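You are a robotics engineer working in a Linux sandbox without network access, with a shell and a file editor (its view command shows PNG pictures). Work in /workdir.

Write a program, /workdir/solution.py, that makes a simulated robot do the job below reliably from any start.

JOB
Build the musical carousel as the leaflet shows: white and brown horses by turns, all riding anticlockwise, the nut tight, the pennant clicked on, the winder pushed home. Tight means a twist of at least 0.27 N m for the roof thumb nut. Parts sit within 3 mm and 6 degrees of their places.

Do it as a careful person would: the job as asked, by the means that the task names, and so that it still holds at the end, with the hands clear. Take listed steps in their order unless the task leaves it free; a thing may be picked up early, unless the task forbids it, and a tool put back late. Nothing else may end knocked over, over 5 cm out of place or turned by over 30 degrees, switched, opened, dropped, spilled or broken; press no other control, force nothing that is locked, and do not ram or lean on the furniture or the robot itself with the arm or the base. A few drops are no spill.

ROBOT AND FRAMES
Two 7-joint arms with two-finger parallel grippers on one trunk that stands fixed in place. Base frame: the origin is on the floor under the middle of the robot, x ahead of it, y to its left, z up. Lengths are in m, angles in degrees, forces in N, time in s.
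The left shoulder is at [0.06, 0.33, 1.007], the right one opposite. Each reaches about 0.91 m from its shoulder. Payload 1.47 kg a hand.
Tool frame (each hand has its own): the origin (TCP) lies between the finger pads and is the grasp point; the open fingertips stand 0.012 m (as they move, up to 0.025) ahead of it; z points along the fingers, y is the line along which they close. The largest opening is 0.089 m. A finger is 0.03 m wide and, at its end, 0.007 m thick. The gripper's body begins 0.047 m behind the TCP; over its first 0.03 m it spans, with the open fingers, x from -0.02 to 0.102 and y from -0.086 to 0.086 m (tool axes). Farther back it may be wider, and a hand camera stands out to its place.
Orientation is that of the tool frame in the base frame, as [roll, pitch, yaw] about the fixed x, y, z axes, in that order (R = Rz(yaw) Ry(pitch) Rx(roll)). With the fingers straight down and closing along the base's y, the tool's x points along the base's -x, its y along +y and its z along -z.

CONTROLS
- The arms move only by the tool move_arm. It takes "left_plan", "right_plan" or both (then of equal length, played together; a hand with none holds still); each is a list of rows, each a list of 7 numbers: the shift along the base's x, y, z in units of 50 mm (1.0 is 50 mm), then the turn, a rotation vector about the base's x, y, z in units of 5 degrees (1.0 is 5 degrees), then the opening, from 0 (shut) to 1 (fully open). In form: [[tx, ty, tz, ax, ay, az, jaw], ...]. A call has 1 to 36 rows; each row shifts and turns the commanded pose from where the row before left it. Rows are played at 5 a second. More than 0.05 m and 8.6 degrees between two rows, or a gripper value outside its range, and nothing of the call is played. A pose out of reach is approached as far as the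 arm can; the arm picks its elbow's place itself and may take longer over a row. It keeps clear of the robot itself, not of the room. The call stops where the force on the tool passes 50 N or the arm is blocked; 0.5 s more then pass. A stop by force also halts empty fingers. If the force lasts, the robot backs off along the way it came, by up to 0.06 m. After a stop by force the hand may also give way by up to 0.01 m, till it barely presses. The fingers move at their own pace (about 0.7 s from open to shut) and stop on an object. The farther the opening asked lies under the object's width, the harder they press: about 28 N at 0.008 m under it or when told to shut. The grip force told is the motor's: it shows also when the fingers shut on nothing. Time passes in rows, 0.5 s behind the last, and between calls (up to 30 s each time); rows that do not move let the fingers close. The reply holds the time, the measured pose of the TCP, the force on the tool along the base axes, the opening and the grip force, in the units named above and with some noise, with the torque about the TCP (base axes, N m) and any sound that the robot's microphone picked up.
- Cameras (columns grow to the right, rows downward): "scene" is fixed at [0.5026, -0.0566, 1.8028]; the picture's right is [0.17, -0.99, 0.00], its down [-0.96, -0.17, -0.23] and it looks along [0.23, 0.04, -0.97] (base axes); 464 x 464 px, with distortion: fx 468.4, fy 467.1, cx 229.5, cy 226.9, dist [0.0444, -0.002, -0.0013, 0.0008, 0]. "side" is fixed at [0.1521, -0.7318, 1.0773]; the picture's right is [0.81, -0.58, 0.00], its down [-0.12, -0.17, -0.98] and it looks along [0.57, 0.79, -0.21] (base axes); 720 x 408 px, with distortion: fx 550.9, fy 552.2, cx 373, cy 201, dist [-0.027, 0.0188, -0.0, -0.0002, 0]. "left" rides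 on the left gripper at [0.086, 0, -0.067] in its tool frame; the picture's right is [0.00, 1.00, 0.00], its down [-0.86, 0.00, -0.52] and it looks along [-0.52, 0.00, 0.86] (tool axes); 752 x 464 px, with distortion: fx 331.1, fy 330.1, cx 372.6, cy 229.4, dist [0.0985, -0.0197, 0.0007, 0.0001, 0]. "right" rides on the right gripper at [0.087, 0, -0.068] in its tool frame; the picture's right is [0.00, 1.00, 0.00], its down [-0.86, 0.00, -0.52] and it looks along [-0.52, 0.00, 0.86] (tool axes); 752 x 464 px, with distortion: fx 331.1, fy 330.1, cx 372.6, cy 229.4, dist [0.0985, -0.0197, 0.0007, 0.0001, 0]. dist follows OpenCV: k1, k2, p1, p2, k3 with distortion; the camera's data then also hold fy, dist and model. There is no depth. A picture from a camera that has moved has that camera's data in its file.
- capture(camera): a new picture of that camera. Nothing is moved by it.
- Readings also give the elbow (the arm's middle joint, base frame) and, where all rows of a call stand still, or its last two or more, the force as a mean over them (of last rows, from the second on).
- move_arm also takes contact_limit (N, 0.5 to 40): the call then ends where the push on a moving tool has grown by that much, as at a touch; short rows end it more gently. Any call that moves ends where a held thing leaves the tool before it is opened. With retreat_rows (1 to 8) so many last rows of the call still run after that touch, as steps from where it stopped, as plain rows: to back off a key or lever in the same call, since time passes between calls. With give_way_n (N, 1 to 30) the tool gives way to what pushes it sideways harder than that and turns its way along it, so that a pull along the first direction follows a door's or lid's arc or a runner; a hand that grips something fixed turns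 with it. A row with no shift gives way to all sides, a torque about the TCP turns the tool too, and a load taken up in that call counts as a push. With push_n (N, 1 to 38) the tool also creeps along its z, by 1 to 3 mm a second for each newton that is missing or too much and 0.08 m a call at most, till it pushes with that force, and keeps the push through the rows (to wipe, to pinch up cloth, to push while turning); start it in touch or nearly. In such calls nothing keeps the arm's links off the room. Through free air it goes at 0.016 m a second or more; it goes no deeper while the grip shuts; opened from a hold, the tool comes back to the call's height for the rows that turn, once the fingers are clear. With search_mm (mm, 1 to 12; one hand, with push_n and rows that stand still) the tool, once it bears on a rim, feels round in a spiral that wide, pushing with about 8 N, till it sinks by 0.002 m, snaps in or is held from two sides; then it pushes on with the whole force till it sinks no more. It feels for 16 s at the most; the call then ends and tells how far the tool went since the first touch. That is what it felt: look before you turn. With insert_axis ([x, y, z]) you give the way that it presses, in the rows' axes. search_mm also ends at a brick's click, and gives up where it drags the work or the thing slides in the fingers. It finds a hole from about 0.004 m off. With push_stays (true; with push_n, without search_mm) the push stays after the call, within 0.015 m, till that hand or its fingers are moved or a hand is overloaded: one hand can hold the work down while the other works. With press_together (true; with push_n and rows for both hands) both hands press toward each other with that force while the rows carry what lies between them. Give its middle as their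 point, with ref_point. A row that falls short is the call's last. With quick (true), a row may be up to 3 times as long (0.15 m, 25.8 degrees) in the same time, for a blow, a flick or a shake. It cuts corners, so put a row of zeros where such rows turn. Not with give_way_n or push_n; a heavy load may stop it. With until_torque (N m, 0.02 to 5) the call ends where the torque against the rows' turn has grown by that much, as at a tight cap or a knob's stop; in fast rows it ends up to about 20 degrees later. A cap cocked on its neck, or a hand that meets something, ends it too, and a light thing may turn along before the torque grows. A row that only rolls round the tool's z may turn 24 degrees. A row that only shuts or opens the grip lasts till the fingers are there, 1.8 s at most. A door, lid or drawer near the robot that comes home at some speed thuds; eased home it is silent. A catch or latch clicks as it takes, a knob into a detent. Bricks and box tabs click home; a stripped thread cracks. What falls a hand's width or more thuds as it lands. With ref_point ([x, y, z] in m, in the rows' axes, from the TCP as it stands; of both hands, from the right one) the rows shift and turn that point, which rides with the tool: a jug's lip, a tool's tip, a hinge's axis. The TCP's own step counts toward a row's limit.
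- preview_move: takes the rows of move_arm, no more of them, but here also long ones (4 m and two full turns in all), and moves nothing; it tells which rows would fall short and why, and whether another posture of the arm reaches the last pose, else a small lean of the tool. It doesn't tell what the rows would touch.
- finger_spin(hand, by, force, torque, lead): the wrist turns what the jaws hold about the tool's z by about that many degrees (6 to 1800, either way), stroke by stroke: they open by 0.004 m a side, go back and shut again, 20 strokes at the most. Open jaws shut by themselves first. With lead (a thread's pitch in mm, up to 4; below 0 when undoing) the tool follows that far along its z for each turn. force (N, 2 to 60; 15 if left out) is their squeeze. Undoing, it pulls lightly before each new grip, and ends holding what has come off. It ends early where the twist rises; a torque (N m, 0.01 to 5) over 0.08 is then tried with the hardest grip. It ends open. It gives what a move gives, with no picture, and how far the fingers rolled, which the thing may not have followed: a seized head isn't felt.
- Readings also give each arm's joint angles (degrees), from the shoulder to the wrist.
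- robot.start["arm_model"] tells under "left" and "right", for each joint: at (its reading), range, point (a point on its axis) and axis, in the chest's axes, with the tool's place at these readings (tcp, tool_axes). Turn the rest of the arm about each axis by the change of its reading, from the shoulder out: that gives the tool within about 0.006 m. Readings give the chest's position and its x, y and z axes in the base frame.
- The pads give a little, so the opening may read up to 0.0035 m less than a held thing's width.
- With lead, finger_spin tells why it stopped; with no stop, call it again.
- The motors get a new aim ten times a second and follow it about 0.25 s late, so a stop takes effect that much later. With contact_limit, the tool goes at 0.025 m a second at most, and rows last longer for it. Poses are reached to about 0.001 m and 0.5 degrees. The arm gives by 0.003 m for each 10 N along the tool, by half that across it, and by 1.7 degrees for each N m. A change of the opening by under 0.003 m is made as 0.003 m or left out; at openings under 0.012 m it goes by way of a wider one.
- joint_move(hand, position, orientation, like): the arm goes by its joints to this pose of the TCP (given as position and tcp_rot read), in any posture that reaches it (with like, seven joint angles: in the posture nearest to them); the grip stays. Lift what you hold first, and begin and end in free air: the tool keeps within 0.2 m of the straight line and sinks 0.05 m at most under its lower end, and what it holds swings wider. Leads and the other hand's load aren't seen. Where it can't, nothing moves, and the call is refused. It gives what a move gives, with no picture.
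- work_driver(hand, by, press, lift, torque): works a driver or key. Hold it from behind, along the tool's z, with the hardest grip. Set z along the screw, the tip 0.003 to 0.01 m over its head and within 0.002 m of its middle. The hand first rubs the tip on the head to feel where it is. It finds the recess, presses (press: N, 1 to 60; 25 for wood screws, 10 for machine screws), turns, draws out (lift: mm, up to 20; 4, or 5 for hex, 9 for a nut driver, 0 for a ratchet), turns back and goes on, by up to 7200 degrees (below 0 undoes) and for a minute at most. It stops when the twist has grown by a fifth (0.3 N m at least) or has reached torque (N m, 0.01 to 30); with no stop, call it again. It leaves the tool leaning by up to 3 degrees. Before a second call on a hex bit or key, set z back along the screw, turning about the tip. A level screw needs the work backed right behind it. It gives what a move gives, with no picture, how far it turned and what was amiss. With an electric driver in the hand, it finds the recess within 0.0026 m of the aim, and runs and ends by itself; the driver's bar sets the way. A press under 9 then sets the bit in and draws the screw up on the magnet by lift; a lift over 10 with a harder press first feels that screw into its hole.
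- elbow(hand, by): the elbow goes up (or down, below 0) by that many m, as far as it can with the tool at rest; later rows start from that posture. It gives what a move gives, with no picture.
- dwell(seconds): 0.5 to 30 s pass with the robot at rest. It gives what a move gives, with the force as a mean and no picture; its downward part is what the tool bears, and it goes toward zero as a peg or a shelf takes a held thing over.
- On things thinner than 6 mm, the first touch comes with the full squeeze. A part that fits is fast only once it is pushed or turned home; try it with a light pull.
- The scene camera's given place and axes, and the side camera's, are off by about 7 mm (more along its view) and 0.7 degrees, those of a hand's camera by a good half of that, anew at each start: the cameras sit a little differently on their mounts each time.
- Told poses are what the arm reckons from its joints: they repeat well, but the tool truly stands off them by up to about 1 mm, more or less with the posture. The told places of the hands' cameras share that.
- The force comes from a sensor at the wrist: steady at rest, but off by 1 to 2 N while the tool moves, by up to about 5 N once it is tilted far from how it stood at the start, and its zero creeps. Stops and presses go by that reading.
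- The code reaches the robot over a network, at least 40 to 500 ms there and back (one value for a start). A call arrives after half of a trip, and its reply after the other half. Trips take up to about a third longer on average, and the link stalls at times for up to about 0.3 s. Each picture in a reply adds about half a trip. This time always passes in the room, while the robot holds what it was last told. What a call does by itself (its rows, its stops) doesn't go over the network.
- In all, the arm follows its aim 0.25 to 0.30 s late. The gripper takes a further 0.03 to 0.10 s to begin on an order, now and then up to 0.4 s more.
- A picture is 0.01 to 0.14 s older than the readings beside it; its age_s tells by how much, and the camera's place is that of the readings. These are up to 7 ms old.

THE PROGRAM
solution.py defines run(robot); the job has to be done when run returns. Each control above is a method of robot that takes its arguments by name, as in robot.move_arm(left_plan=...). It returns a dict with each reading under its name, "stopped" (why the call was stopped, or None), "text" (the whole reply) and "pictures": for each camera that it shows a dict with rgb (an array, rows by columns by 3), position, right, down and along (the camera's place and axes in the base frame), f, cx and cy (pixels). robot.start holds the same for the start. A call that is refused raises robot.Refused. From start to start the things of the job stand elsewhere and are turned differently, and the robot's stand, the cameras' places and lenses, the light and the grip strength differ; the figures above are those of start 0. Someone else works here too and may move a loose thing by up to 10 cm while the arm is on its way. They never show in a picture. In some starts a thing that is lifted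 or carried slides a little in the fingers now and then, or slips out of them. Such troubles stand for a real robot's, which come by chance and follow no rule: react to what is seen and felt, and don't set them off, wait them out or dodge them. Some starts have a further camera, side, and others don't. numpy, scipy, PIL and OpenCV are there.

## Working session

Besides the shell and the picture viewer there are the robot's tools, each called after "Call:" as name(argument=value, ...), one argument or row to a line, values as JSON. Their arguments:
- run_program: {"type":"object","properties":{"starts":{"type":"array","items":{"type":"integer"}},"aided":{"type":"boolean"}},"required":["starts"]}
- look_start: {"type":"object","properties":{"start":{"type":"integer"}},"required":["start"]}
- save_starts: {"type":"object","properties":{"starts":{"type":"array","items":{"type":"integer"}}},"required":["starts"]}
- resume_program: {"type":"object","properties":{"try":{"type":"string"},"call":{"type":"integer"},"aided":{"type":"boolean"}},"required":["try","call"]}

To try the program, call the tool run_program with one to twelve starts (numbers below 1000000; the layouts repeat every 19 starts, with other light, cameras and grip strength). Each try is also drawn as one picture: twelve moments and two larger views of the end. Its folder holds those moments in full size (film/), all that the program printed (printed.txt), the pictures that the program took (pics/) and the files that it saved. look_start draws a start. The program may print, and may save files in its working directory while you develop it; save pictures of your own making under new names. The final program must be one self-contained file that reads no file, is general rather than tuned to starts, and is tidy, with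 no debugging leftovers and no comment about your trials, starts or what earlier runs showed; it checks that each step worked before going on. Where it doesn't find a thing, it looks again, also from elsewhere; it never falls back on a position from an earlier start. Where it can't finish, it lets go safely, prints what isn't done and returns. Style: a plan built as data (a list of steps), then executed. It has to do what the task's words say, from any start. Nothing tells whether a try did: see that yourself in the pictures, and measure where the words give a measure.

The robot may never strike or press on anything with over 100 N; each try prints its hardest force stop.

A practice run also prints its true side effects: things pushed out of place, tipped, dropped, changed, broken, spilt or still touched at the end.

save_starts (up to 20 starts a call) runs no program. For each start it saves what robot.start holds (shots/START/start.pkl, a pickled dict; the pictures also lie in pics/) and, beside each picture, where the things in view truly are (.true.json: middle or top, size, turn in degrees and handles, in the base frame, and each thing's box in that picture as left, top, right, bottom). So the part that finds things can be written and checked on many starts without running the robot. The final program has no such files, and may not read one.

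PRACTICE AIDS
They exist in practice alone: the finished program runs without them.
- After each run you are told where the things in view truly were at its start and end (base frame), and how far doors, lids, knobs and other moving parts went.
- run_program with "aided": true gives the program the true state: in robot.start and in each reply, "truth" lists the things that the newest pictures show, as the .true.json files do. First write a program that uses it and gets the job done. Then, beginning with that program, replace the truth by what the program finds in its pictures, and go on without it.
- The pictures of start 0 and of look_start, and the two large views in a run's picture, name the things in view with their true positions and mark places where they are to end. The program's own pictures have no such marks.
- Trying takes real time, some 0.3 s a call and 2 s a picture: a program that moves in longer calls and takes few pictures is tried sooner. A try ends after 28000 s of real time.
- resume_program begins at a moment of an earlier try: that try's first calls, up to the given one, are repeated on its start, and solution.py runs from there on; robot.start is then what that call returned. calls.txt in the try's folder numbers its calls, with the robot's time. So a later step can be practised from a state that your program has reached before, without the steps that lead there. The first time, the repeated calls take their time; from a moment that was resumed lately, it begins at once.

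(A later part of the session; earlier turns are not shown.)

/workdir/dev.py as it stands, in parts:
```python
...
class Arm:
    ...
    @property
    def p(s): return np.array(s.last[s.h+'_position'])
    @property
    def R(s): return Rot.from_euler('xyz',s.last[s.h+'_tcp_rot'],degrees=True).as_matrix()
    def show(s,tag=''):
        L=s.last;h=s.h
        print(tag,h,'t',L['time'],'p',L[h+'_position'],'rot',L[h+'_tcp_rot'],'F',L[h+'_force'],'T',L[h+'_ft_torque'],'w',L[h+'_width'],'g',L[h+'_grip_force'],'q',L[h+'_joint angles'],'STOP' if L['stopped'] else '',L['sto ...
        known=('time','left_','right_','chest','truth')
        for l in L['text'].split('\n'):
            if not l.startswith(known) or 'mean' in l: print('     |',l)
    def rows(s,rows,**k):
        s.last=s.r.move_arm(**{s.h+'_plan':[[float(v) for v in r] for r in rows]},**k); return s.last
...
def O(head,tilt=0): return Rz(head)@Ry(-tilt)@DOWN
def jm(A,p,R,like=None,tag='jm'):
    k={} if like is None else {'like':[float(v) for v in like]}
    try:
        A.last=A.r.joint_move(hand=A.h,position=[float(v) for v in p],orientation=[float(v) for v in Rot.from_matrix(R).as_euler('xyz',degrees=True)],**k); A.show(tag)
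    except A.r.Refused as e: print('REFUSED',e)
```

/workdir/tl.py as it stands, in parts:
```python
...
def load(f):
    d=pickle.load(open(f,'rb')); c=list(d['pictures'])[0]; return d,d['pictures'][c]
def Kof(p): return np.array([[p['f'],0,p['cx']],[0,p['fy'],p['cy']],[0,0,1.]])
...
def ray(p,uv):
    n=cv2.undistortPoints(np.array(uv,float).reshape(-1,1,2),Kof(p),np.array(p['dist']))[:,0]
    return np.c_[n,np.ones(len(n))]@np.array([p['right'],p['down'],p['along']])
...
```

View /workdir/v/a.png

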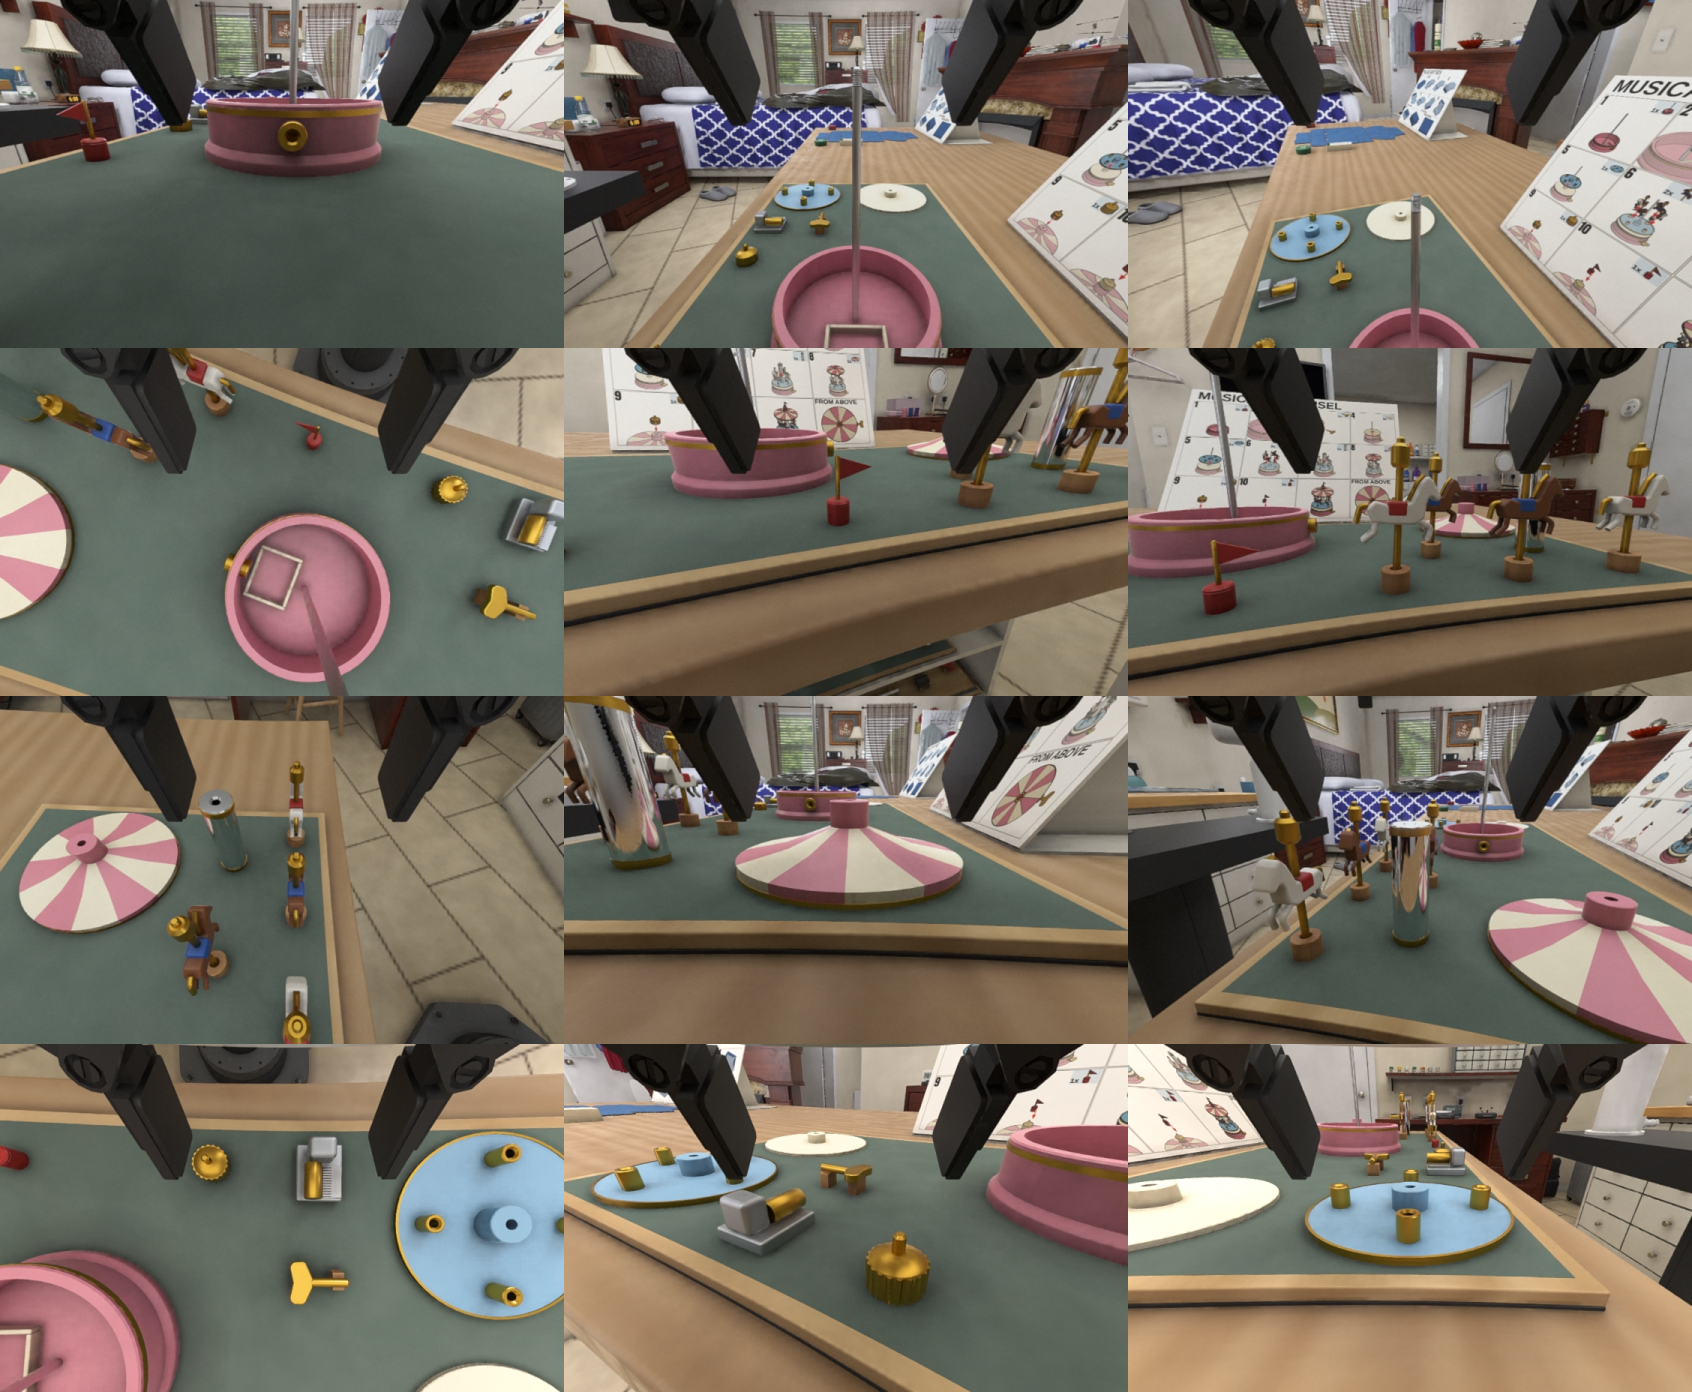

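```bash
cd /workdir; sed -i "s/if not l.startswith(known) or 'mean' in l:/if not l.startswith(known) and 'joints allow' not in l:/" dev.py; cat > body.py <<'E'
import sys
def run(robot):
    sys.stdout=open('log.txt','w')
    R=Arm(robot,'right')
    jm(R,[0.6,-0.35,1.0],O(60,40),like=[0,10,0,90,0,80,90])
    R.rows([[0]*6+[1]]*4)
    def series(tag,row,n,hold=2,**k):
        p0,R0=R.p,R.R; out=[]
        for i in range(n):
            R.rows([list(np.array(row[:3])/50)+list(np.array(row[3:])/5)+[1]]+[[0]*6+[1]]*hold,**k)
            out.append('(%.1f %.1f %.1f|%.1f %.1f %.1f)'%(*(1000*(R.p-p0)),*Rot.from_matrix(R.R@R0.T).as_rotvec(degrees=True)))
        print(tag,p0,' '.join(out).replace('-0.0','0').replace('0.0','0'))
    series('x.2',[.2,0,0,0,0,0],11)
    series('y.2',[0,.2,0,0,0,0],11)
    series('z.2',[0,0,.2,0,0,0],11)
    series('-x.2',[-.2,0,0,0,0,0],11)
    series('x1.3',[1.3,0,0,0,0,0],6)
    series('y5.3',[0,5.3,0,0,0,0],6)
    series('rz.15',[0,0,0,0,0,.15],10)
    series('x.2c',[.2,0,0,0,0,0],8,contact_limit=5)
    series('x.2z-3',[.2,0,-3,0,0,0],8)
    series('x.2g',[.2,0,0,0,0,0],8,give_way_n=10)
    sys.stdout.close(); sys.stdout=sys.__stdout__
E
cat dev.py body.py > solution.py
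```

```text
(no output)
```

Call:
run_program(
  starts=[0],
  aided=true,
)

```text
start 0: the program ran to its end; ended at 115 s after 92 calls; force stops 0; side effects: none; picture: runs/005_start0/film.png
truly, at the start (base frame, m): carousel drum middle [0.704, -0.012, 0.854], turned -91.0 degrees; music movement middle [0.582, 0.157, 0.762], turned -91.0 degrees; drum cover middle [0.779, 0.268, 0.756], turned -91.0 degrees; carousel platform middle [0.62, 0.274, 0.758], turned -91.0 degrees; white carousel horse middle [0.573, -0.146, 0.797], turned -91.0 degrees; brown carousel horse middle [0.572, -0.236, 0.797], turned -91.0 degrees; white carousel horse middle [0.57, -0.326, 0.797], turned -91.0 degrees; brown carousel horse middle [0.637, -0.192, 0.797], turned -91.0 degrees; mirror column middle [0.634, -0.295, 0.792], turned -91.0 degrees; carousel roof middle [0.759, -0.287, 0.769], turned -91.0 degrees; carousel winder middle [0.657, 0.155, 0.764], turned -91.0 degrees; roof thumb nut middle [0.576, 0.082, 0.761], turned -91.0 degrees; carousel pennant middle [0.573, -0.055, 0.768], turned -91.0 degrees; carousel project board middle [0.704, -0.011, 0.751], turned -91.0 degrees
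truly, at the end (base frame, m): carousel drum middle [0.704, -0.012, 0.854], turned -91.0 degrees; music movement middle [0.582, 0.157, 0.762], turned -91.0 degrees; drum cover middle [0.779, 0.268, 0.756], turned -91.0 degrees; carousel platform middle [0.62, 0.274, 0.758], turned -91.0 degrees; white carousel horse middle [0.573, -0.146, 0.797], turned -91.0 degrees; brown carousel horse middle [0.572, -0.236, 0.797], turned -91.0 degrees; white carousel horse middle [0.57, -0.326, 0.797], turned -91.0 degrees; brown carousel horse middle [0.637, -0.192, 0.797], turned -91.0 degrees; mirror column middle [0.634, -0.295, 0.792], turned -91.0 degrees; carousel roof middle [0.759, -0.287, 0.769], turned -91.0 degrees; carousel winder middle [0.657, 0.155, 0.764], turned -91.0 degrees; roof thumb nut middle [0.576, 0.082, 0.761], turned -91.0 degrees; carousel pennant middle [0.573, -0.055, 0.768], turned -91.0 degrees; carousel project board middle [0.704, -0.011, 0.751], turned -91.0 degrees
```

```bash
cd /workdir; cat runs/005_start0/log.txt
```

```text
jm right t 5.1 p [0.5997, -0.35, 0.9999] rot [-180.0, 39.9, -120.0] F [0.2, 0.1, -0.5] T [0.04, 0.0, 0.01] w 0.0889 g 0.1 q [-16.3, 5.0, 0.8, 113.8, 46.2, 59.2, 80.6]  
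x.2 [ 0.5995 -0.3497  1.    ] (0 -0.1 0|0 0 0) (1.1 -0.1 -0.1|0 0 0) (1.1 -0.1 -0.1|0 0 0) (1.1 -0.1 -0.1|0 0 0) (1.1 -0.1 -0.1|0 0 0) (1.1 -0.1 -0.1|0 0 0) (2.1 0 0|0 0 0) (2.1 0 0|0 0 0) (2.1 0 0|0 0 0) (2.1 0 0|0 0 0) (2.1 0 0|0 0 0)
y.2 [ 0.6016 -0.3497  1.    ] (0 0 0|0 0 0) (1.0 0.4 0|0 0 0) (1.0 0.4 0|0 0 0) (1.0 0.4 0|0 0 0) (1.0 0.4 0|0 0 0) (0.9 1.0 -0.1|0 0 0) (0.9 0.9 -0.1|0 0 0) (0.9 0.9 -0.1|0 0 0) (0.9 1.0 -0.1|0 0 0) (0.9 1.0 -0.1|0 0 0) (0.8 2.2 0.1|0 0 0)
z.2 [ 0.6024 -0.3475  1.0001] (0.1 0.1 0|0 0 0) (0.1 0 0|0 0 0) (-0.3 -0.1 1.1|0 0 0) (-0.3 0 1.0|0 0 0) (-0.3 -0.1 1.0|0 0 0) (-0.3 -0.1 1.0|0 0 0) (-0.3 -0.1 1.0|0 0 0) (-0.2 -0.1 2.1|0 0 0) (-0.2 -0.1 2.0|0 0 0) (-0.2 -0.1 2.0|0 0 0) (-0.2 -0.1 2.0|0 0 0)
-x.2 [ 0.6022 -0.3476  1.0021] (0 0 0|0 0 0) (0 0 0|0 0 0) (-0.9 -0.3 -0.2|0 0 0) (-0.9 -0.2 -0.2|0 0 0) (-0.9 -0.2 -0.2|0 0 0) (-0.9 -0.2 -0.2|0 0 0) (-0.9 -0.2 -0.2|0 0 0) (-1.9 -0.4 -0.3|0 0 0) (-1.9 -0.4 -0.3|0 0 0) (-1.9 -0.4 -0.3|0 0 0) (-1.9 -0.4 -0.3|0 0 0)
x1.3 [ 0.6003 -0.348   1.0018] (1.0 0.3 0.1|0 0 0) (2.1 0.4 0.1|0 0 0) (3.2 0.6 0.1|0 0 0) (4.5 -0.1 0.2|0 0 0) (5.8 0.4 0.4|0 0 0) (6.9 0.2 0.4|0 0 0)
y5.3 [ 0.6072 -0.3478  1.0022] (0.2 5.3 0|0 0 0) (0.4 10.3 0.1|0 0 0) (0.5 15.9 0.1|0 0 0) (0.5 21.1 -0.1|0 0 0) (0.8 26.7 0|0 0 0) (0.8 31.6 -0.1|0 0 0)
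rz.15 [ 0.608  -0.3162  1.0021] (0.1 0 -0.1|0 0 0) (0.1 0 0|0 0 0) (0.2 0 0|0 0 0.5) (0.2 0 0|0 0 0.5) (0.2 0 0|0 0 0.5) (0.2 -0.1 -0.1|0 0 1.0) (0.2 -0.1 0|0 0 1.0) (0.2 -0.1 -0.1|0 0 1.0) (0.3 -0.2 -0.1|0 0 1.5) (0.3 -0.1 -0.1|0 0 1.5)
x.2c [ 0.6083 -0.3163  1.002 ] (0 0 0|0 0 0) (0 0 0|0 0 0) (0 0 0|0 0 0) (0 0 0|0 0 0) (1.0 0.3 0|0 0 0) (0.9 0.3 0|0 0 0) (0.9 0.3 0|0 0 0) (0.9 0.3 0|0 0 0)
x.2z-3 [ 0.6092 -0.316   1.002 ] (-0.2 0.1 -2.9|0 0 0) (0.9 0.1 -5.7|0 0 0) (0.8 0 -9.0|0 0 0) (0.9 0.2 -11.9|0 0 0) (1.0 0.1 -14.7|0 0 0) (1.2 -0.1 -17.7|0 0 0) (1.1 0 -20.9|0 0 0) (2.4 0.1 -23.8|0 0 0)
x.2g [ 0.6116 -0.3159  0.9782] (0 0 0|0 0 0) (0 0 0|0 0 0) (0 0 0|0 0 0) (0 0 0|0 0 0) (0 0 0|0 0 0) (0.9 0.3 0.2|0 0 0) (0.9 0.3 0.2|0 0 0) (0.9 0.3 0.2|0 0 0)
```

```bash
cd /workdir
mkdir -p src; cat > src/a_geom.py <<'E'
"""Builds the musical carousel.

The kit's parts are described as simple solids.  Their poses are found by fitting
the outlines of these solids to the pictures, first on the board, then in the hand
and at last in their places.  PLAN lists the steps; run() carries them out.
"""
from dataclasses import dataclass

import cv2
import numpy as np
from scipy.ndimage import gaussian_filter1d
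from scipy.spatial import ConvexHull
from scipy.spatial.transform import Rotation

MM = 0.001
UP = np.array([0.0, 0.0, 1.0])


# ---------------------------------------------------------------- poses (4 x 4)

def shift(x=0.0, y=0.0, z=0.0):
    pose = np.eye(4)
    pose[:3, 3] = x, y, z
    return pose


def turn(x=0.0, y=0.0, z=0.0):
    """The pose of a rotation vector given in degrees."""
    pose = np.eye(4)
    pose[:3, :3] = cv2.Rodrigues(np.radians([x, y, z]))[0]
    return pose


def inv(pose):
    return np.linalg.inv(pose)


def apply(pose, points):
    return np.asarray(points) @ pose[:3, :3].T + pose[:3, 3]


def rotvec(pose):
    return Rotation.from_matrix(pose[:3, :3]).as_rotvec(degrees=True)


def yaw_of(pose):
    return np.degrees(np.arctan2(pose[1, 0] - pose[0, 1], pose[0, 0] + pose[1, 1]))


def tilt_of(pose):
    return np.degrees(np.arccos(np.clip(pose[2, 2], -1, 1)))


def wrap(angle, period=360.0):
    return (angle + period / 2) % period - period / 2


def norm(vectors):
    return np.linalg.norm(vectors, axis=-1)


def unit(vectors):
    return vectors / np.maximum(norm(vectors), 1e-12)[..., None]


# ---------------------------------------------------------------- solids

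(ANY, FELT, WOOD, PINK, CREAM, BLUE, BRASS, RED, WHITE, BROWN, NAVY, STEEL, MIRROR,
 HOLE, BLACK, HIDDEN) = range(16)


def along_line(start, end, spacing):
    """Evenly spaced points on a straight edge, and the edge's direction at each."""
    count = int(np.clip(norm(end - start) / spacing, 1, 80))
    share = (np.arange(count)[:, None] + 0.5) / count
    return start + share * (end - start), np.tile(unit(end - start), (count, 1))


class Lathe:
    """A profile of (radius, height, colour up to the next point) in mm, spun about z."""

    def __init__(self, profile, frame=np.eye(4)):
        self.r, self.z = np.array([p[:2] for p in profile], float).T * MM
        self.colours = [p[2] for p in profile[:-1]]
        self.frame, self.back = frame, inv(frame)
        self.centre = apply(frame, [0, 0, (self.z.min() + self.z.max()) / 2])
        self.radius = np.hypot(self.r.max(), np.ptp(self.z) / 2)

    def bands(self):
        return zip(self.r, self.z, self.r[1:], self.z[1:], self.colours)

    def hit(self, eye, rays):
        """Distance and colour of the first surface along each unit ray."""
        (ex, ey, ez), (dx, dy, dz) = apply(self.back, eye), self.back[:3, :3] @ rays.T
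        best, colours = np.full(len(rays), np.inf), np.zeros(len(rays), int)
        with np.errstate(all="ignore"):
            for r0, z0, r1, z1, colour in self.bands():
                if z0 == z1:
                    t = (z0 - ez) / dz
                    r = np.hypot(ex + t * dx, ey + t * dy)
                    found = [(t, (r - r0) * (r - r1) <= 0)]
                else:
                    slope = (r1 - r0) / (z1 - z0)
                    at_eye = r0 + slope * (ez - z0)
                    a = dx * dx + dy * dy - (slope * dz) ** 2
                    b = ex * dx + ey * dy - at_eye * slope * dz
                    root = np.sqrt(b * b - a * (ex * ex + ey * ey - at_eye ** 2))
                    found = [(t, (ez + t * dz - z0) * (ez + t * dz - z1) <= 0)
                             for t in ((-b - root) / a, (-b + root) / a)]
                for t, inside in found:
                    nearer = inside & (t > 0) & (t < best)
                    best[nearer], colours[nearer] = t[nearer], colour
        return best, colours

    def edges(self, eye, spacing):
        """Points and directions on the circles and on the outline seen from the eye."""
        ex, ey, ez = apply(self.back, eye)
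        found = []
        for r, z in zip(self.r, self.z):
            if r > 0:
                count = int(np.clip(2 * np.pi * r / spacing, 12, 120))
                a = (np.arange(count) + 0.5) * 2 * np.pi / count
                found.append((np.c_[r * np.cos(a), r * np.sin(a), np.full(count, z)],
                              np.c_[-np.sin(a), np.cos(a), np.zeros(count)]))
        for r0, z0, r1, z1, _ in self.bands():
            if abs(z1 - z0) < 2.5 * MM:
                continue
            cosine = (r0 + (r1 - r0) / (z1 - z0) * (ez - z0)) / max(np.hypot(ex, ey), 1e-9)
            for side in (-1, 1) if abs(cosine) < 1 else ():
                a = np.arctan2(ey, ex) + side * np.arccos(cosine)
                out = np.array([np.cos(a), np.sin(a), 0])
                found.append(along_line(r0 * out + z0 * UP, r1 * out + z1 * UP, spacing))
        return [(apply(self.frame, p), d @ self.frame[:3, :3].T) for p, d in found]


class Block:
    """The convex hull of some corners, given in mm."""

    def __init__(self, corners, colour, frame=np.eye(4)):
        self.corners = apply(frame, np.array(corners, float) * MM)
        hull = ConvexHull(self.corners)
        self.planes = np.unique(hull.equations.round(7), axis=0)
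        self.lines = [np.delete(hull.simplices[i], k)
                      for i, others in enumerate(hull.neighbors) for k, j in enumerate(others)
                      if i < j and hull.equations[i, :3] @ hull.equations[j, :3] < 0.999]
        self.colour = colour
        self.centre = self.corners.mean(axis=0)
        self.radius = norm(self.corners - self.centre).max()

    def hit(self, eye, rays):
        rate = self.planes[:, :3] @ rays.T + 1e-15
        t = -(self.planes[:, :3] @ eye + self.planes[:, 3])[:, None] / rate
        enter = np.where(rate < 0, t, -np.inf).max(axis=0)
        leave = np.where(rate > 0, t, np.inf).min(axis=0)
        return (np.where((enter < leave) & (enter > 0), enter, np.inf),
                np.full(len(rays), self.colour))

    def edges(self, eye, spacing):
        return [along_line(*self.corners[line], spacing) for line in self.lines]


def box(x, y, z, colour, frame=np.eye(4)):
    return Block([(a, b, c) for a in x for b in y for c in z], colour, frame)


def plate(outline, z, colour, frame=np.eye(4)):
    """An outline in x and y, between two heights."""
    return Block([(a, b, c) for a, b in outline for c in z], colour, frame)


def upright(outline, y, colour):
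    """An outline in x and z, between two values of y."""
    return Block([(a, b, c) for a, c in outline for b in y], colour)


class Body:
    """Solids that move together."""

    def __init__(self, name, solids, pose=None):
        self.name, self.solids, self.pose = name, solids, pose


def cast(bodies, eye, rays):
    """Distance, colour and body number of what each unit ray meets first."""
    best = np.full(len(rays), np.inf)
    colours, owners = np.full(len(rays), ANY), np.full(len(rays), -1)
    for number, body in enumerate(bodies):
        start, local = apply(inv(body.pose), eye), rays @ body.pose[:3, :3]
        for solid in body.solids:
            toward = solid.centre - start
            near = np.flatnonzero(toward @ toward - (local @ toward) ** 2 < solid.radius ** 2)
            if len(near):
                t, colour = solid.hit(start, local[near])
                nearer = t < best[near]
                near = near[nearer]
                best[near], colours[near], owners[near] = t[nearer], colour[nearer], number
    return best, colours, owners

E
cat > t1.py <<'E'
# feature-based bundle adjustment: which told pose is the more consistent?
from tl import *
import itertools
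from scipy.optimize import least_squares
np.set_printoptions(precision=2,suppress=True,linewidth=200)
sift=cv2.SIFT_create(contrastThreshold=0.01)
for h in ('right','left'):
    V=[]
    for f in sorted(glob.glob(f'runs/004_start0/{h[0]}*.pkl')):
        d,p=load(f); g=cv2.cvtColor(p['rgb'],cv2.COLOR_RGB2GRAY)
        m=np.full(g.shape,255,np.uint8); m[280:,90:290]=0; m[280:,480:720]=0
        k,de=sift.detectAndCompute(g,m)
        uv=np.array([x.pt for x in k])-0.25
        V.append((d,p,uv,de))
    M=[]
    for i,j in itertools.combinations(range(len(V)),2):
        ms=cv2.BFMatcher().knnMatch(V[i][3],V[j][3],k=2)
        ms=[a for a,b in ms if a.distance<0.7*b.distance]
        if len(ms)<8: continue
        a=V[i][2][[m.queryIdx for m in ms]];b=V[j][2][[m.trainIdx for m in ms]]
        M.append((i,j,a,b))
    def res(x,mode):
        out=[];P=[]
        for d,p,_,_ in V:
            if mode=='cam': R=np.array([p['right'],p['down'],p['along']]).T;t=p['position']
            else:
                t,R=pose(d,h); t=t+R@[0.0865,0,-0.068]; R=R@Rot.from_euler('xyz',[-31.13,0,90],degrees=True).as_matrix()
            P.append((R@Rot.from_rotvec(x[3:6],degrees=True).as_matrix(),t+R@x[:3]/1000))
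        p=V[0][1];K=Kof(p).copy();K[0,0]+=x[6];K[1,1]+=x[6];K[0,2]+=x[7];K[1,2]+=x[8]
        for i,j,a,b in M:
            r=[]
            for k,u in((i,a),(j,b)):
                n=cv2.undistortPoints(u.reshape(-1,1,2),K,p['dist']+[x[9]/100,0,0,0,0])[:,0]; v=np.c_[n,np.ones(len(n))]@P[k][0].T; r.append(v/np.linalg.norm(v,axis=1)[:,None])
            B=P[j][1]-P[i][1]
            out.append(331*np.cross(r[0],r[1])@B/np.sqrt((np.cross(r[0],B)**2).sum(1)+(np.cross(r[1],B)**2).sum(1)))
        return np.concatenate(out)
    for mode in('cam','tool'):
        x=np.zeros(10)
        for fs in (3,1,.4): x=least_squares(res,x,args=(mode,),loss='cauchy',f_scale=fs).x
        r=np.abs(res(x,mode)); print(h,mode,x,len(r),np.median(r[r<3]),(r<.3).mean())
E
time python3 t1.py
```

```text
right cam [ 0.42 -1.02 -9.39  0.12  0.24 -0.11  2.26 -0.14 -0.3   0.31] 6975 0.2415534210565697 0.1482437275985663
right tool [  2.01  -1.31 -11.03   0.01   0.24  -0.11   3.5    1.31  -0.51   0.44] 6975 0.2773513883392158 0.13548387096774195
left cam [ -0.16   0.21 -48.52  -3.6   -1.62   0.16  36.12  -6.95  18.77   6.45] 4105 0.8328572723793852 0.0535931790499391
left tool [   59164.56 -2071928.33 -1801543.67      -49.01        2.5         8.65      927.55   -31929.71    22892.78     5505.85] 4105 0.003697188853127283 1.0
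real	1m28.877s
user	2m9.887s
sys	0m0.928s
```

```bash
cd /workdir; cat > src/b_kit.py <<'E'

# ---------------------------------------------------------------- the kit
# Each part's origin is the middle of its foot.  The kit's origin is the drum's,
# with x toward the winder's bush.

ALONG_X, ALONG_Y = turn(y=90), turn(x=-90)

BOARD = [box((-354, 354), (-159, 159), (-9, 0), FELT),
         box((-360, 360), (159, 165), (-9, 0.5), WOOD),
         box((-360, 360), (-165, -159), (-9, 0.5), WOOD),
         box((354, 360), (-165, 165), (-9, 0.5), WOOD),
         box((-360, -354), (-165, 165), (-9, 0.5), WOOD)]
DRUM = [Lathe([(69, 0, PINK), (69, 6, PINK), (65, 8, PINK), (65, 35, BRASS), (65, 38, PINK), (65, 42, PINK),
               (59, 42, PINK), (59, 5, PINK), (3, 5, STEEL), (3, 211, STEEL), (0, 211)])]
COVER = [Lathe([(0, 0, CREAM), (66, 0, CREAM), (66, 3, CREAM), (11, 3, CREAM), (11, 15, CREAM),
                (3.3, 15, HOLE), (0, 15)])]
PLATFORM = [Lathe([(0, 0, BLUE), (63, 0, BRASS), (63, 4, BRASS), (61.5, 4, BLUE), (11, 4, BLUE),
                   (11, 18, BLUE), (3.3, 18, HOLE), (0, 18)])]
E
cat > src/c_vision.py <<'E'

# ---------------------------------------------------------------- seeing

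class Camera:
    """What has been learnt about a camera: how it sits on its mount, and its colour cast."""

    def __init__(self):
        self.mount = np.eye(4)
        self.tint = np.zeros(3)


class View:
    """A picture with the place that it was taken from."""

    def __init__(self, picture, camera, fingers=()):
        self.camera, self.fingers = camera, list(fingers)
        self.image = np.asarray(picture["rgb"], np.float32)[..., :3]
        self.focal = np.array([picture["f"], picture.get("fy", picture["f"])])
        self.middle = np.array([picture["cx"], picture["cy"]])
        self.dist = np.array(picture.get("dist", np.zeros(5)), float)
        axes = np.array([picture["right"], picture["down"], picture["along"]]).T
        self.told = shift(*picture["position"])
        self.told[:3, :3] = Rotation.from_matrix(axes).as_matrix()
        self.jitter = np.eye(4)

    @property
    def pose(self):
        return self.told @ self.camera.mount @ self.jitter

    @property
    def eye(self):
        return self.pose[:3, 3]

    def project(self, points):
        local = apply(inv(self.pose), points)
        depth = np.maximum(local[..., 2], 1e-4)
        x, y = np.clip(local[..., 0] / depth, -1.4, 1.4), np.clip(local[..., 1] / depth, -1.1, 1.1)
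        k1, k2, p1, p2, k3 = self.dist
        rr = x * x + y * y
        scale = 1 + rr * (k1 + rr * (k2 + rr * k3))
        bent = np.stack([x * scale + 2 * p1 * x * y + p2 * (rr + 2 * x * x),
                         y * scale + p1 * (rr + 2 * y * y) + 2 * p2 * x * y], axis=-1)
        return bent * self.focal + self.middle

    def rays(self, pixels):
        flat = ((np.asarray(pixels, float) - self.middle) / self.focal).reshape(-1, 1, 2)
        straight = cv2.undistortPoints(flat, np.eye(3), self.dist)[:, 0]
        return unit(np.c_[straight, np.ones(len(straight))] @ self.pose[:3, :3].T)

    def shows(self, pixels, margin=3):
        size = np.array(self.image.shape[1::-1])
        return ((pixels >= margin) & (pixels < size - 1 - margin)).all(axis=-1)


def sample(image, pixels):
    """The image's values at a grid of pixel positions."""
    return cv2.remap(image, pixels.astype(np.float32), None, cv2.INTER_LINEAR,
                     borderMode=cv2.BORDER_REPLICATE)


@dataclass
class Outline:
    """Points on a body's visible edges, with the colours to be expected on both sides."""
    view: View
    body: Body
    points: np.ndarray
    normals: np.ndarray
    colours: np.ndarray
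    found: np.ndarray = None
    weights: np.ndarray = None

    def misses(self):
        pixels = self.view.project(apply(self.body.pose, self.points))
        return ((self.found - pixels) * self.normals).sum(axis=1)


def outline_of(view, body, others, density=4.0):
    eye = apply(inv(body.pose), view.eye)
    edges = [edge for solid in body.solids
             for edge in solid.edges(eye, density * norm(eye - solid.centre) / view.focal[0])]
    points, directions = (np.concatenate(column) for column in zip(*edges))
    pixels = view.project(apply(body.pose, points))
    ahead = view.project(apply(body.pose, points + 0.1 * MM * directions)) - pixels
    normals = unit(ahead[:, ::-1] * [1, -1])
    keep = view.shows(pixels, 6)
    points, pixels, normals = points[keep], pixels[keep], normals[keep]
    if not len(points):
        return Outline(view, body, points, normals, np.zeros((0, 2), int))
    probes = pixels[:, None] + np.array([-2.0, -0.35, 0.35, 2.0])[:, None] * normals[:, None]
    scene = [body] + [b for b in others if b is not body] + view.fingers
    depth, colours, owners = (v.reshape(-1, 4) for v in cast(scene, view.eye, view.rays(probes)))
    depth = np.minimum(depth, 9.0)
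    distance = norm(points - eye)
    keep = ((np.abs(depth[:, 1:3] - distance[:, None]).min(axis=1) < 0.03 * distance)
            & (depth[:, 1:3].min(axis=1) > 0.97 * distance)
            & (owners[:, 1:3] == 0).any(axis=1) & (colours != HIDDEN).all(axis=1)
            & (colours[:, 0] == colours[:, 1]) & (colours[:, 2] == colours[:, 3])
            & ((colours[:, 1] != colours[:, 2]) | (np.ptp(depth[:, 1:3], axis=1) > 8 * MM)))
    return Outline(view, body, points[keep], normals[keep], colours[keep, 1:3])


def match_edges(outline, reach):
    """Looks for the picture's edge across each point of the outline, within so many pixels."""
    view = outline.view
    pixels = view.project(apply(outline.body.pose, outline.points))
    steps = np.arange(-reach - 3, reach + 3.1, 0.5)
    grid = pixels[:, None] + steps[:, None] * outline.normals[:, None]
    slope = 2 * norm(gaussian_filter1d(sample(view.image, grid), 1.2, axis=1, order=1))
    rows, inner = np.arange(len(pixels)), np.arange(6, len(steps) - 6)
    peaks = (slope[:, inner] >= slope[:, inner - 1]) & (slope[:, inner] > slope[:, inner + 1])
    quality = peaks * slope[:, inner] ** 2 / (slope[:, inner] ** 2 + 12.0 ** 2)
    choice = (quality * np.exp(-0.5 * (steps[inner] / reach) ** 2)).argmax(axis=1)
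    at = inner[choice]
    before, here, after = slope[rows, at - 1], slope[rows, at], slope[rows, at + 1]
    fine = np.clip(0.5 * (after - before) / np.maximum(2 * here - before - after, 1e-6), -0.5, 0.5)
    outline.found = pixels + (steps[at] + 0.5 * fine)[:, None] * outline.normals
    outline.weights = quality[rows, choice]


class Free:
    """Lets a fit change a pose: a body's, a camera's mount or a view's jitter.

    The spreads (mm and degrees) say how far it may well be off, along and about the
    axes of `about`, a frame given relative to the pose.
    """

    def __init__(self, thing, shifts, turns, about=np.eye(4)):
        self.thing, self.about = thing, about
        self.field = {Camera: "mount", View: "jitter"}.get(type(thing), "pose")
        self.spread = np.r_[np.ones(3) * shifts * MM, np.radians(np.ones(3) * turns)]
        self.first, self.change = getattr(thing, self.field), np.zeros(6)

    def move(self, step):
        self.change += step
        change = self.change * self.spread
        motion = shift(*change[:3]) @ turn(*np.degrees(change[3:]))
        setattr(self.thing, self.field, self.first @ self.about @ motion @ inv(self.about))

    def effect(self, outline, places, gradient):
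        """How the outline's points move across their edges for each unit of change."""
        if self.thing is outline.body:
            frame, sign = outline.body.pose @ self.about, 1
        elif self.thing is outline.view or self.thing is outline.view.camera:
            frame, sign = outline.view.pose @ self.about, -1
        else:
            return np.zeros((len(places), 6))
        axes = frame[:3, :3] @ turn(*np.degrees(-self.change[3:] * self.spread[3:]))[:3, :3]
        moment = np.cross(places - frame[:3, 3], gradient)
        return sign * np.c_[gradient @ axes, moment @ axes] * self.spread


def fit(views, bodies, frees, others=(), reaches=(8, 5, 3, 2), density=4.0):
    """Moves the free poses till the bodies' outlines lie on the pictures' edges."""
    outlines = []
    for reach in reaches:
        outlines = [outline_of(view, body, [*bodies, *others], density)
                    for view in views for body in bodies]
        outlines = [outline for outline in outlines if len(outline.points)]
        for outline in outlines:
            match_edges(outline, reach)
        for tolerance in (0.7 * reach, 0.4 * reach, 0.25 * reach):
            matrix = np.eye(6 * len(frees))
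            pull = -np.concatenate([free.change for free in frees])
            for outline in outlines:
                places = apply(outline.body.pose, outline.points)
                moved = outline.view.project(places[:, None] + 1e-5 * np.eye(3))
                moved -= outline.view.project(places)[:, None]
                gradient = (moved * outline.normals[:, None]).sum(axis=2) / 1e-5
                effect = np.hstack([free.effect(outline, places, gradient) for free in frees])
                misses = outline.misses()
                weights = outline.weights / (1 + (misses / tolerance) ** 2) ** 2
                matrix += effect.T @ (effect * weights[:, None])
                pull += effect.T @ (weights * misses)
            for free, step in zip(frees, np.linalg.solve(matrix, pull).reshape(-1, 6)):
                free.move(step)
    return outlines

E
cat > off.py <<'E'
import os
os.environ['OMP_NUM_THREADS']='1';os.environ['OPENBLAS_NUM_THREADS']='1'
import glob,pickle,json,time,sys
for _f in sorted(glob.glob('/workdir/src/[a-y]_*.py')): exec(compile(open(_f).read(),_f,'exec'))
np.set_printoptions(precision=2,suppress=True,linewidth=200)
def toolpose(d,h):
    T=shift(*d[h+'_position']); T[:3,:3]=Rotation.from_euler('xyz',d[h+'_tcp_rot'],degrees=True).as_matrix(); return T
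def fmt(T): return '[%.2f %.2f %.2f | %.2f %.2f yaw %.2f]'%(*(T[:3,3]*1000),*rotvec(T@turn(z=-yaw_of(T)))[:2],yaw_of(T))
def draw(view,outlines,sc=2,crop=None,rot=True):
    im=cv2.resize(view.image.astype(np.uint8)[:,:,::-1],None,fx=sc,fy=sc,interpolation=cv2.INTER_CUBIC)
    for o in outlines:
        if o.view is not view: continue
        px=view.project(apply(o.body.pose,o.points))
        ok=(np.abs(o.misses())<1)&(o.weights>0.2) if o.found is not None else np.ones(len(px),bool)
        for p,k in zip((px+.5)*sc-.5,ok): cv2.circle(im,(int(round(p[0])),int(round(p[1]))),1 if sc>1 else 0,(0,255,0) if k else (0,0,255),-1)
    if crop is not None:
        x0,y0,x1,y1=[int(c*sc) for c in crop]; im=cv2.copyMakeBorder(im,1000,1000,1000,1000,0)[y0+1000:y1+1000,x0+1000:x1+1000]
    return im[::-1,::-1] if rot else im
def montage(name,ims,cols):
    H=max(i.shape[0] for i in ims);W=max(i.shape[1] for i in ims)
    ims=[cv2.copyMakeBorder(np.ascontiguousarray(i),0,H-i.shape[0],0,W-i.shape[1],0) for i in ims]
    while len(ims)%cols: ims.append(ims[0]*0)
    cv2.imwrite('/workdir/v/'+name+'.png',np.vstack([np.hstack(ims[i:i+cols]) for i in range(0,len(ims),cols)]))
def ortho(v,o,ex,ey,xr,yr,res,grid=5,gam=0.8):
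    xs=np.arange(xr[0],xr[1],res);ys=np.arange(yr[1],yr[0],-res)
    X=np.array(o)+xs[None,:,None]*np.array(ex)*MM+ys[:,None,None]*np.array(ey)*MM
    im=cv2.remap(v.image[:,:,::-1],v.project(X).astype(np.float32),None,cv2.INTER_CUBIC)
    im=(255*(np.clip(im,0,255)/255)**gam).astype(np.uint8); ov=im.copy()
    for g in np.arange(np.ceil(xr[0]/grid),xr[1]/grid)*grid:
        u=int(round((g-xr[0])/res)); cv2.line(ov,(u,0),(u,len(ys)),(255,255,0),1); cv2.putText(im,'%d'%g,(u-8,10),0,0.35,(0,255,0),1)
    for g in np.arange(np.ceil(yr[0]/grid),yr[1]/grid)*grid:
        w=int(round((yr[1]-g)/res)); cv2.line(ov,(0,w),(len(xs),w),(255,255,0),1); cv2.putText(im,'%d'%g,(0,w+3),0,0.35,(0,255,0),1)
    return cv2.addWeighted(im,0.8,ov,0.2,0)
def sideview(v,T,xr,yr,res,grid=5):
    d=T[:3,3]-v.eye; ex=unit(np.cross(d,T[:3,2])); return ortho(v,T[:3,3],ex,T[:3,2],xr,yr,res,grid)
def topview(v,T,z,xr,yr,res,grid=5): return ortho(v,apply(T,[0,0,z*MM]),T[:3,0],T[:3,1],xr,yr,res,grid)
E
cat > t2.py <<'E'
from off import *
cams={'left':Camera(),'right':Camera()};V={}
FING=[box((-22,22),(38,75),(-50,20),HIDDEN),box((-22,22),(-75,-38),(-50,20),HIDDEN)]
for f in sorted(glob.glob('runs/004_start0/*.pkl')):
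    d=pickle.load(open(f,'rb')); h=list(d['pictures'])[0]
    v=V[os.path.basename(f)[:-4]]=View(d['pictures'][h],cams[h],[Body('f',FING,toolpose(d,h))]); v.tool=toolpose(d,h)
    if 'tool' in sys.argv: v.told=v.tool@shift(.0865,0,-.068)@turn(z=90)@turn(x=-31.13)
K=shift(.704,-.0105,.749)@turn(z=-91)
B={'board':Body('board',BOARD,K),'drum':Body('drum',DRUM,K),'cover':Body('cover',COVER,K@shift(-.280,.070)),'platform':Body('platform',PLATFORM,K@shift(-.283,-.090))}
if __name__=='__main__':
    vs=list(V.values());bs=list(B.values())
    for R in ((14,10,7),(5,3,2)):
        fr=[Free(c,5,.5) for c in cams.values()]+[Free(b,3,(0,0,1)) for b in bs]
        t=time.time();O=fit(vs,bs,fr,reaches=R,density=6);print(time.time()-t)
        for k,c in cams.items(): print(k,fmt(c.mount))
        for b in bs: print(b.name,fmt(b.pose),np.median(np.abs(np.concatenate([o.misses() for o in O if o.body is b]))))
    montage('a',[draw(V[n],O,1.2) for n in ('rd1','rd8','ld14','ld17')],2)
E
python3 t2.py tool; python3 t2.py
```

```text
1.404926061630249
left [-1.91 -0.01 -5.53 | -0.31 0.20 yaw 0.17]
right [0.71 -1.18 -5.24 | 0.14 0.21 yaw -0.12]
board [704.34 -13.75 746.42 | 0.00 0.00 yaw -90.99] 2.026054277246385
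drum [704.86 -10.92 747.45 | 0.00 0.00 yaw -89.71] 1.146011846674377
cover [779.94 267.67 748.13 | 0.00 0.00 yaw -93.62] 1.1458209683915648
platform [619.75 273.53 748.13 | 0.00 0.00 yaw -91.03] 1.2118972002266892
1.3449652194976807
left [-1.69 0.82 -7.68 | -0.32 -0.02 yaw 0.23]
right [0.73 -1.41 -6.03 | 0.10 0.21 yaw -0.10]
board [705.02 -13.44 746.93 | 0.00 0.00 yaw -91.07] 0.866953107149192
drum [704.68 -11.17 746.91 | 0.00 0.00 yaw -88.48] 0.7105016316997741
cover [779.88 267.18 748.76 | 0.00 0.00 yaw -93.61] 0.6497060673204342
platform [619.77 273.76 748.89 | 0.00 0.00 yaw -91.03] 0.835123571823277
1.3730888366699219
left [-2.19 0.40 -7.78 | -0.35 0.18 yaw 0.26]
right [0.03 -2.53 -7.28 | -0.07 0.31 yaw -0.15]
board [704.24 -12.08 747.77 | 0.00 0.00 yaw -91.00] 1.3892662694885758
drum [705.19 -11.18 747.24 | 0.00 0.00 yaw -96.45] 1.3441484624300764
cover [779.89 268.59 749.37 | 0.00 0.00 yaw -93.18] 1.2060812344404885
platform [619.82 274.54 748.71 | 0.00 0.00 yaw -90.91] 1.2539345417830883
1.3104655742645264
left [-2.27 0.66 -9.26 | -0.40 0.10 yaw 0.31]
right [0.12 -2.15 -7.55 | 0.03 0.27 yaw -0.15]
board [704.80 -11.37 747.92 | 0.00 0.00 yaw -91.08] 0.8008002213668957
drum [705.08 -11.32 746.58 | 0.00 0.00 yaw -96.30] 0.812074599508197
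cover [780.03 268.42 748.93 | 0.00 0.00 yaw -93.17] 0.6321984465654272
platform [620.01 274.82 748.91 | 0.00 0.00 yaw -90.91] 0.8605374426448558
```

View /workdir/v/a.png

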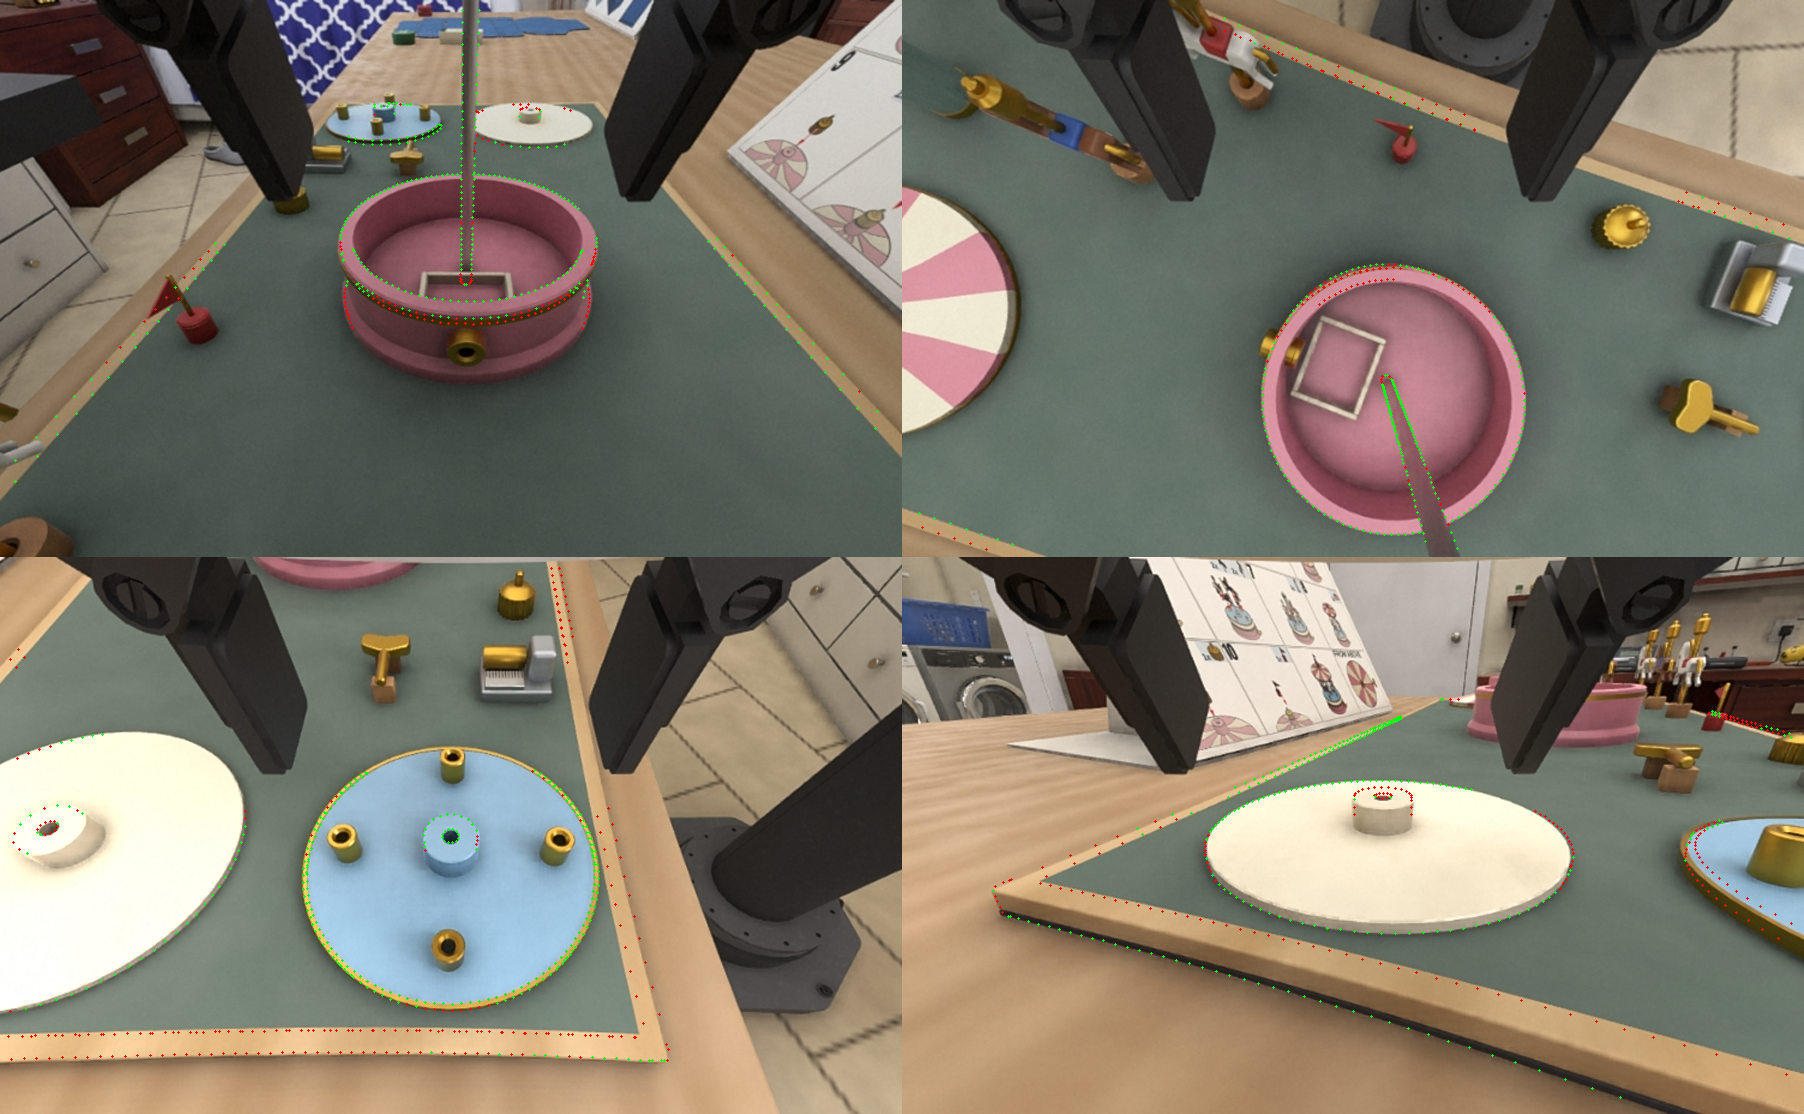

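```bash
cd /workdir; cat > t3.py <<'E'
from t2 import *
cams['left'].mount=shift(-.0023,.0007,-.0093)@turn(-.4,.1,.3); cams['right'].mount=shift(.0003,-.0015,-.0085)@turn(.1,.25,-.13)
K=shift(.7048,-.0112,.749)@turn(z=-91.05)
a=sideview(V['rd2'],K,(-20,85),(-8,55),.13)
b=topview(V['rd8'],K,12,(-8,80),(-30,30),.13)
c=ortho(V['rd2'],apply(K,[.072,0,0]),K[:3,1],UP,(-20,20),(0,45),.1)
d=sideview(V['rd3'],K,(-12,12),(175,220),.1)
e=sideview(V['ld9'],K@shift(-.09,-.13),(-18,18),(-8,37),.1)
f=sideview(V['rp0'],K@shift(.04,-.13),(-12,25),(-3,42),.1)
g=sideview(V['rr2'],K@shift(.275,.06),(-15,22),(0,45),.1)
montage('a',[np.hstack([a[:460],b[:460]]),np.hstack([c,d,e,f,g])],1)
H=K@shift(.135,-.13)
a=ortho(V['rh0'],H[:3,3],H[:3,0],UP,(-32,36),(-5,102),.14)
b=sideview(V['rc0'],K@shift(.285,-.065),(-20,20),(-5,102),.14)
M=K@shift(-.165,-.125);W=K@shift(-.165,-.05)
c=np.vstack([topview(V['ld7'],M,6,(-25,25),(-27,27),.14),topview(V['ld7'],W,17,(-25,25),(-26,27),.14)])
d=np.vstack([ortho(V['ld12'],apply(M,[-.01,0,0]),-M[:3,1],UP,(-28,28),(-12,42),.14),ortho(V['ld13'],apply(W,[-.0185,0,0]),-M[:3,1],UP,(-28,28),(-11,42),.14)])
montage('b',[np.hstack([x[:760] for x in (a,b,c,d)])],1)
E
python3 t3.py
```

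```text
(no output)
```

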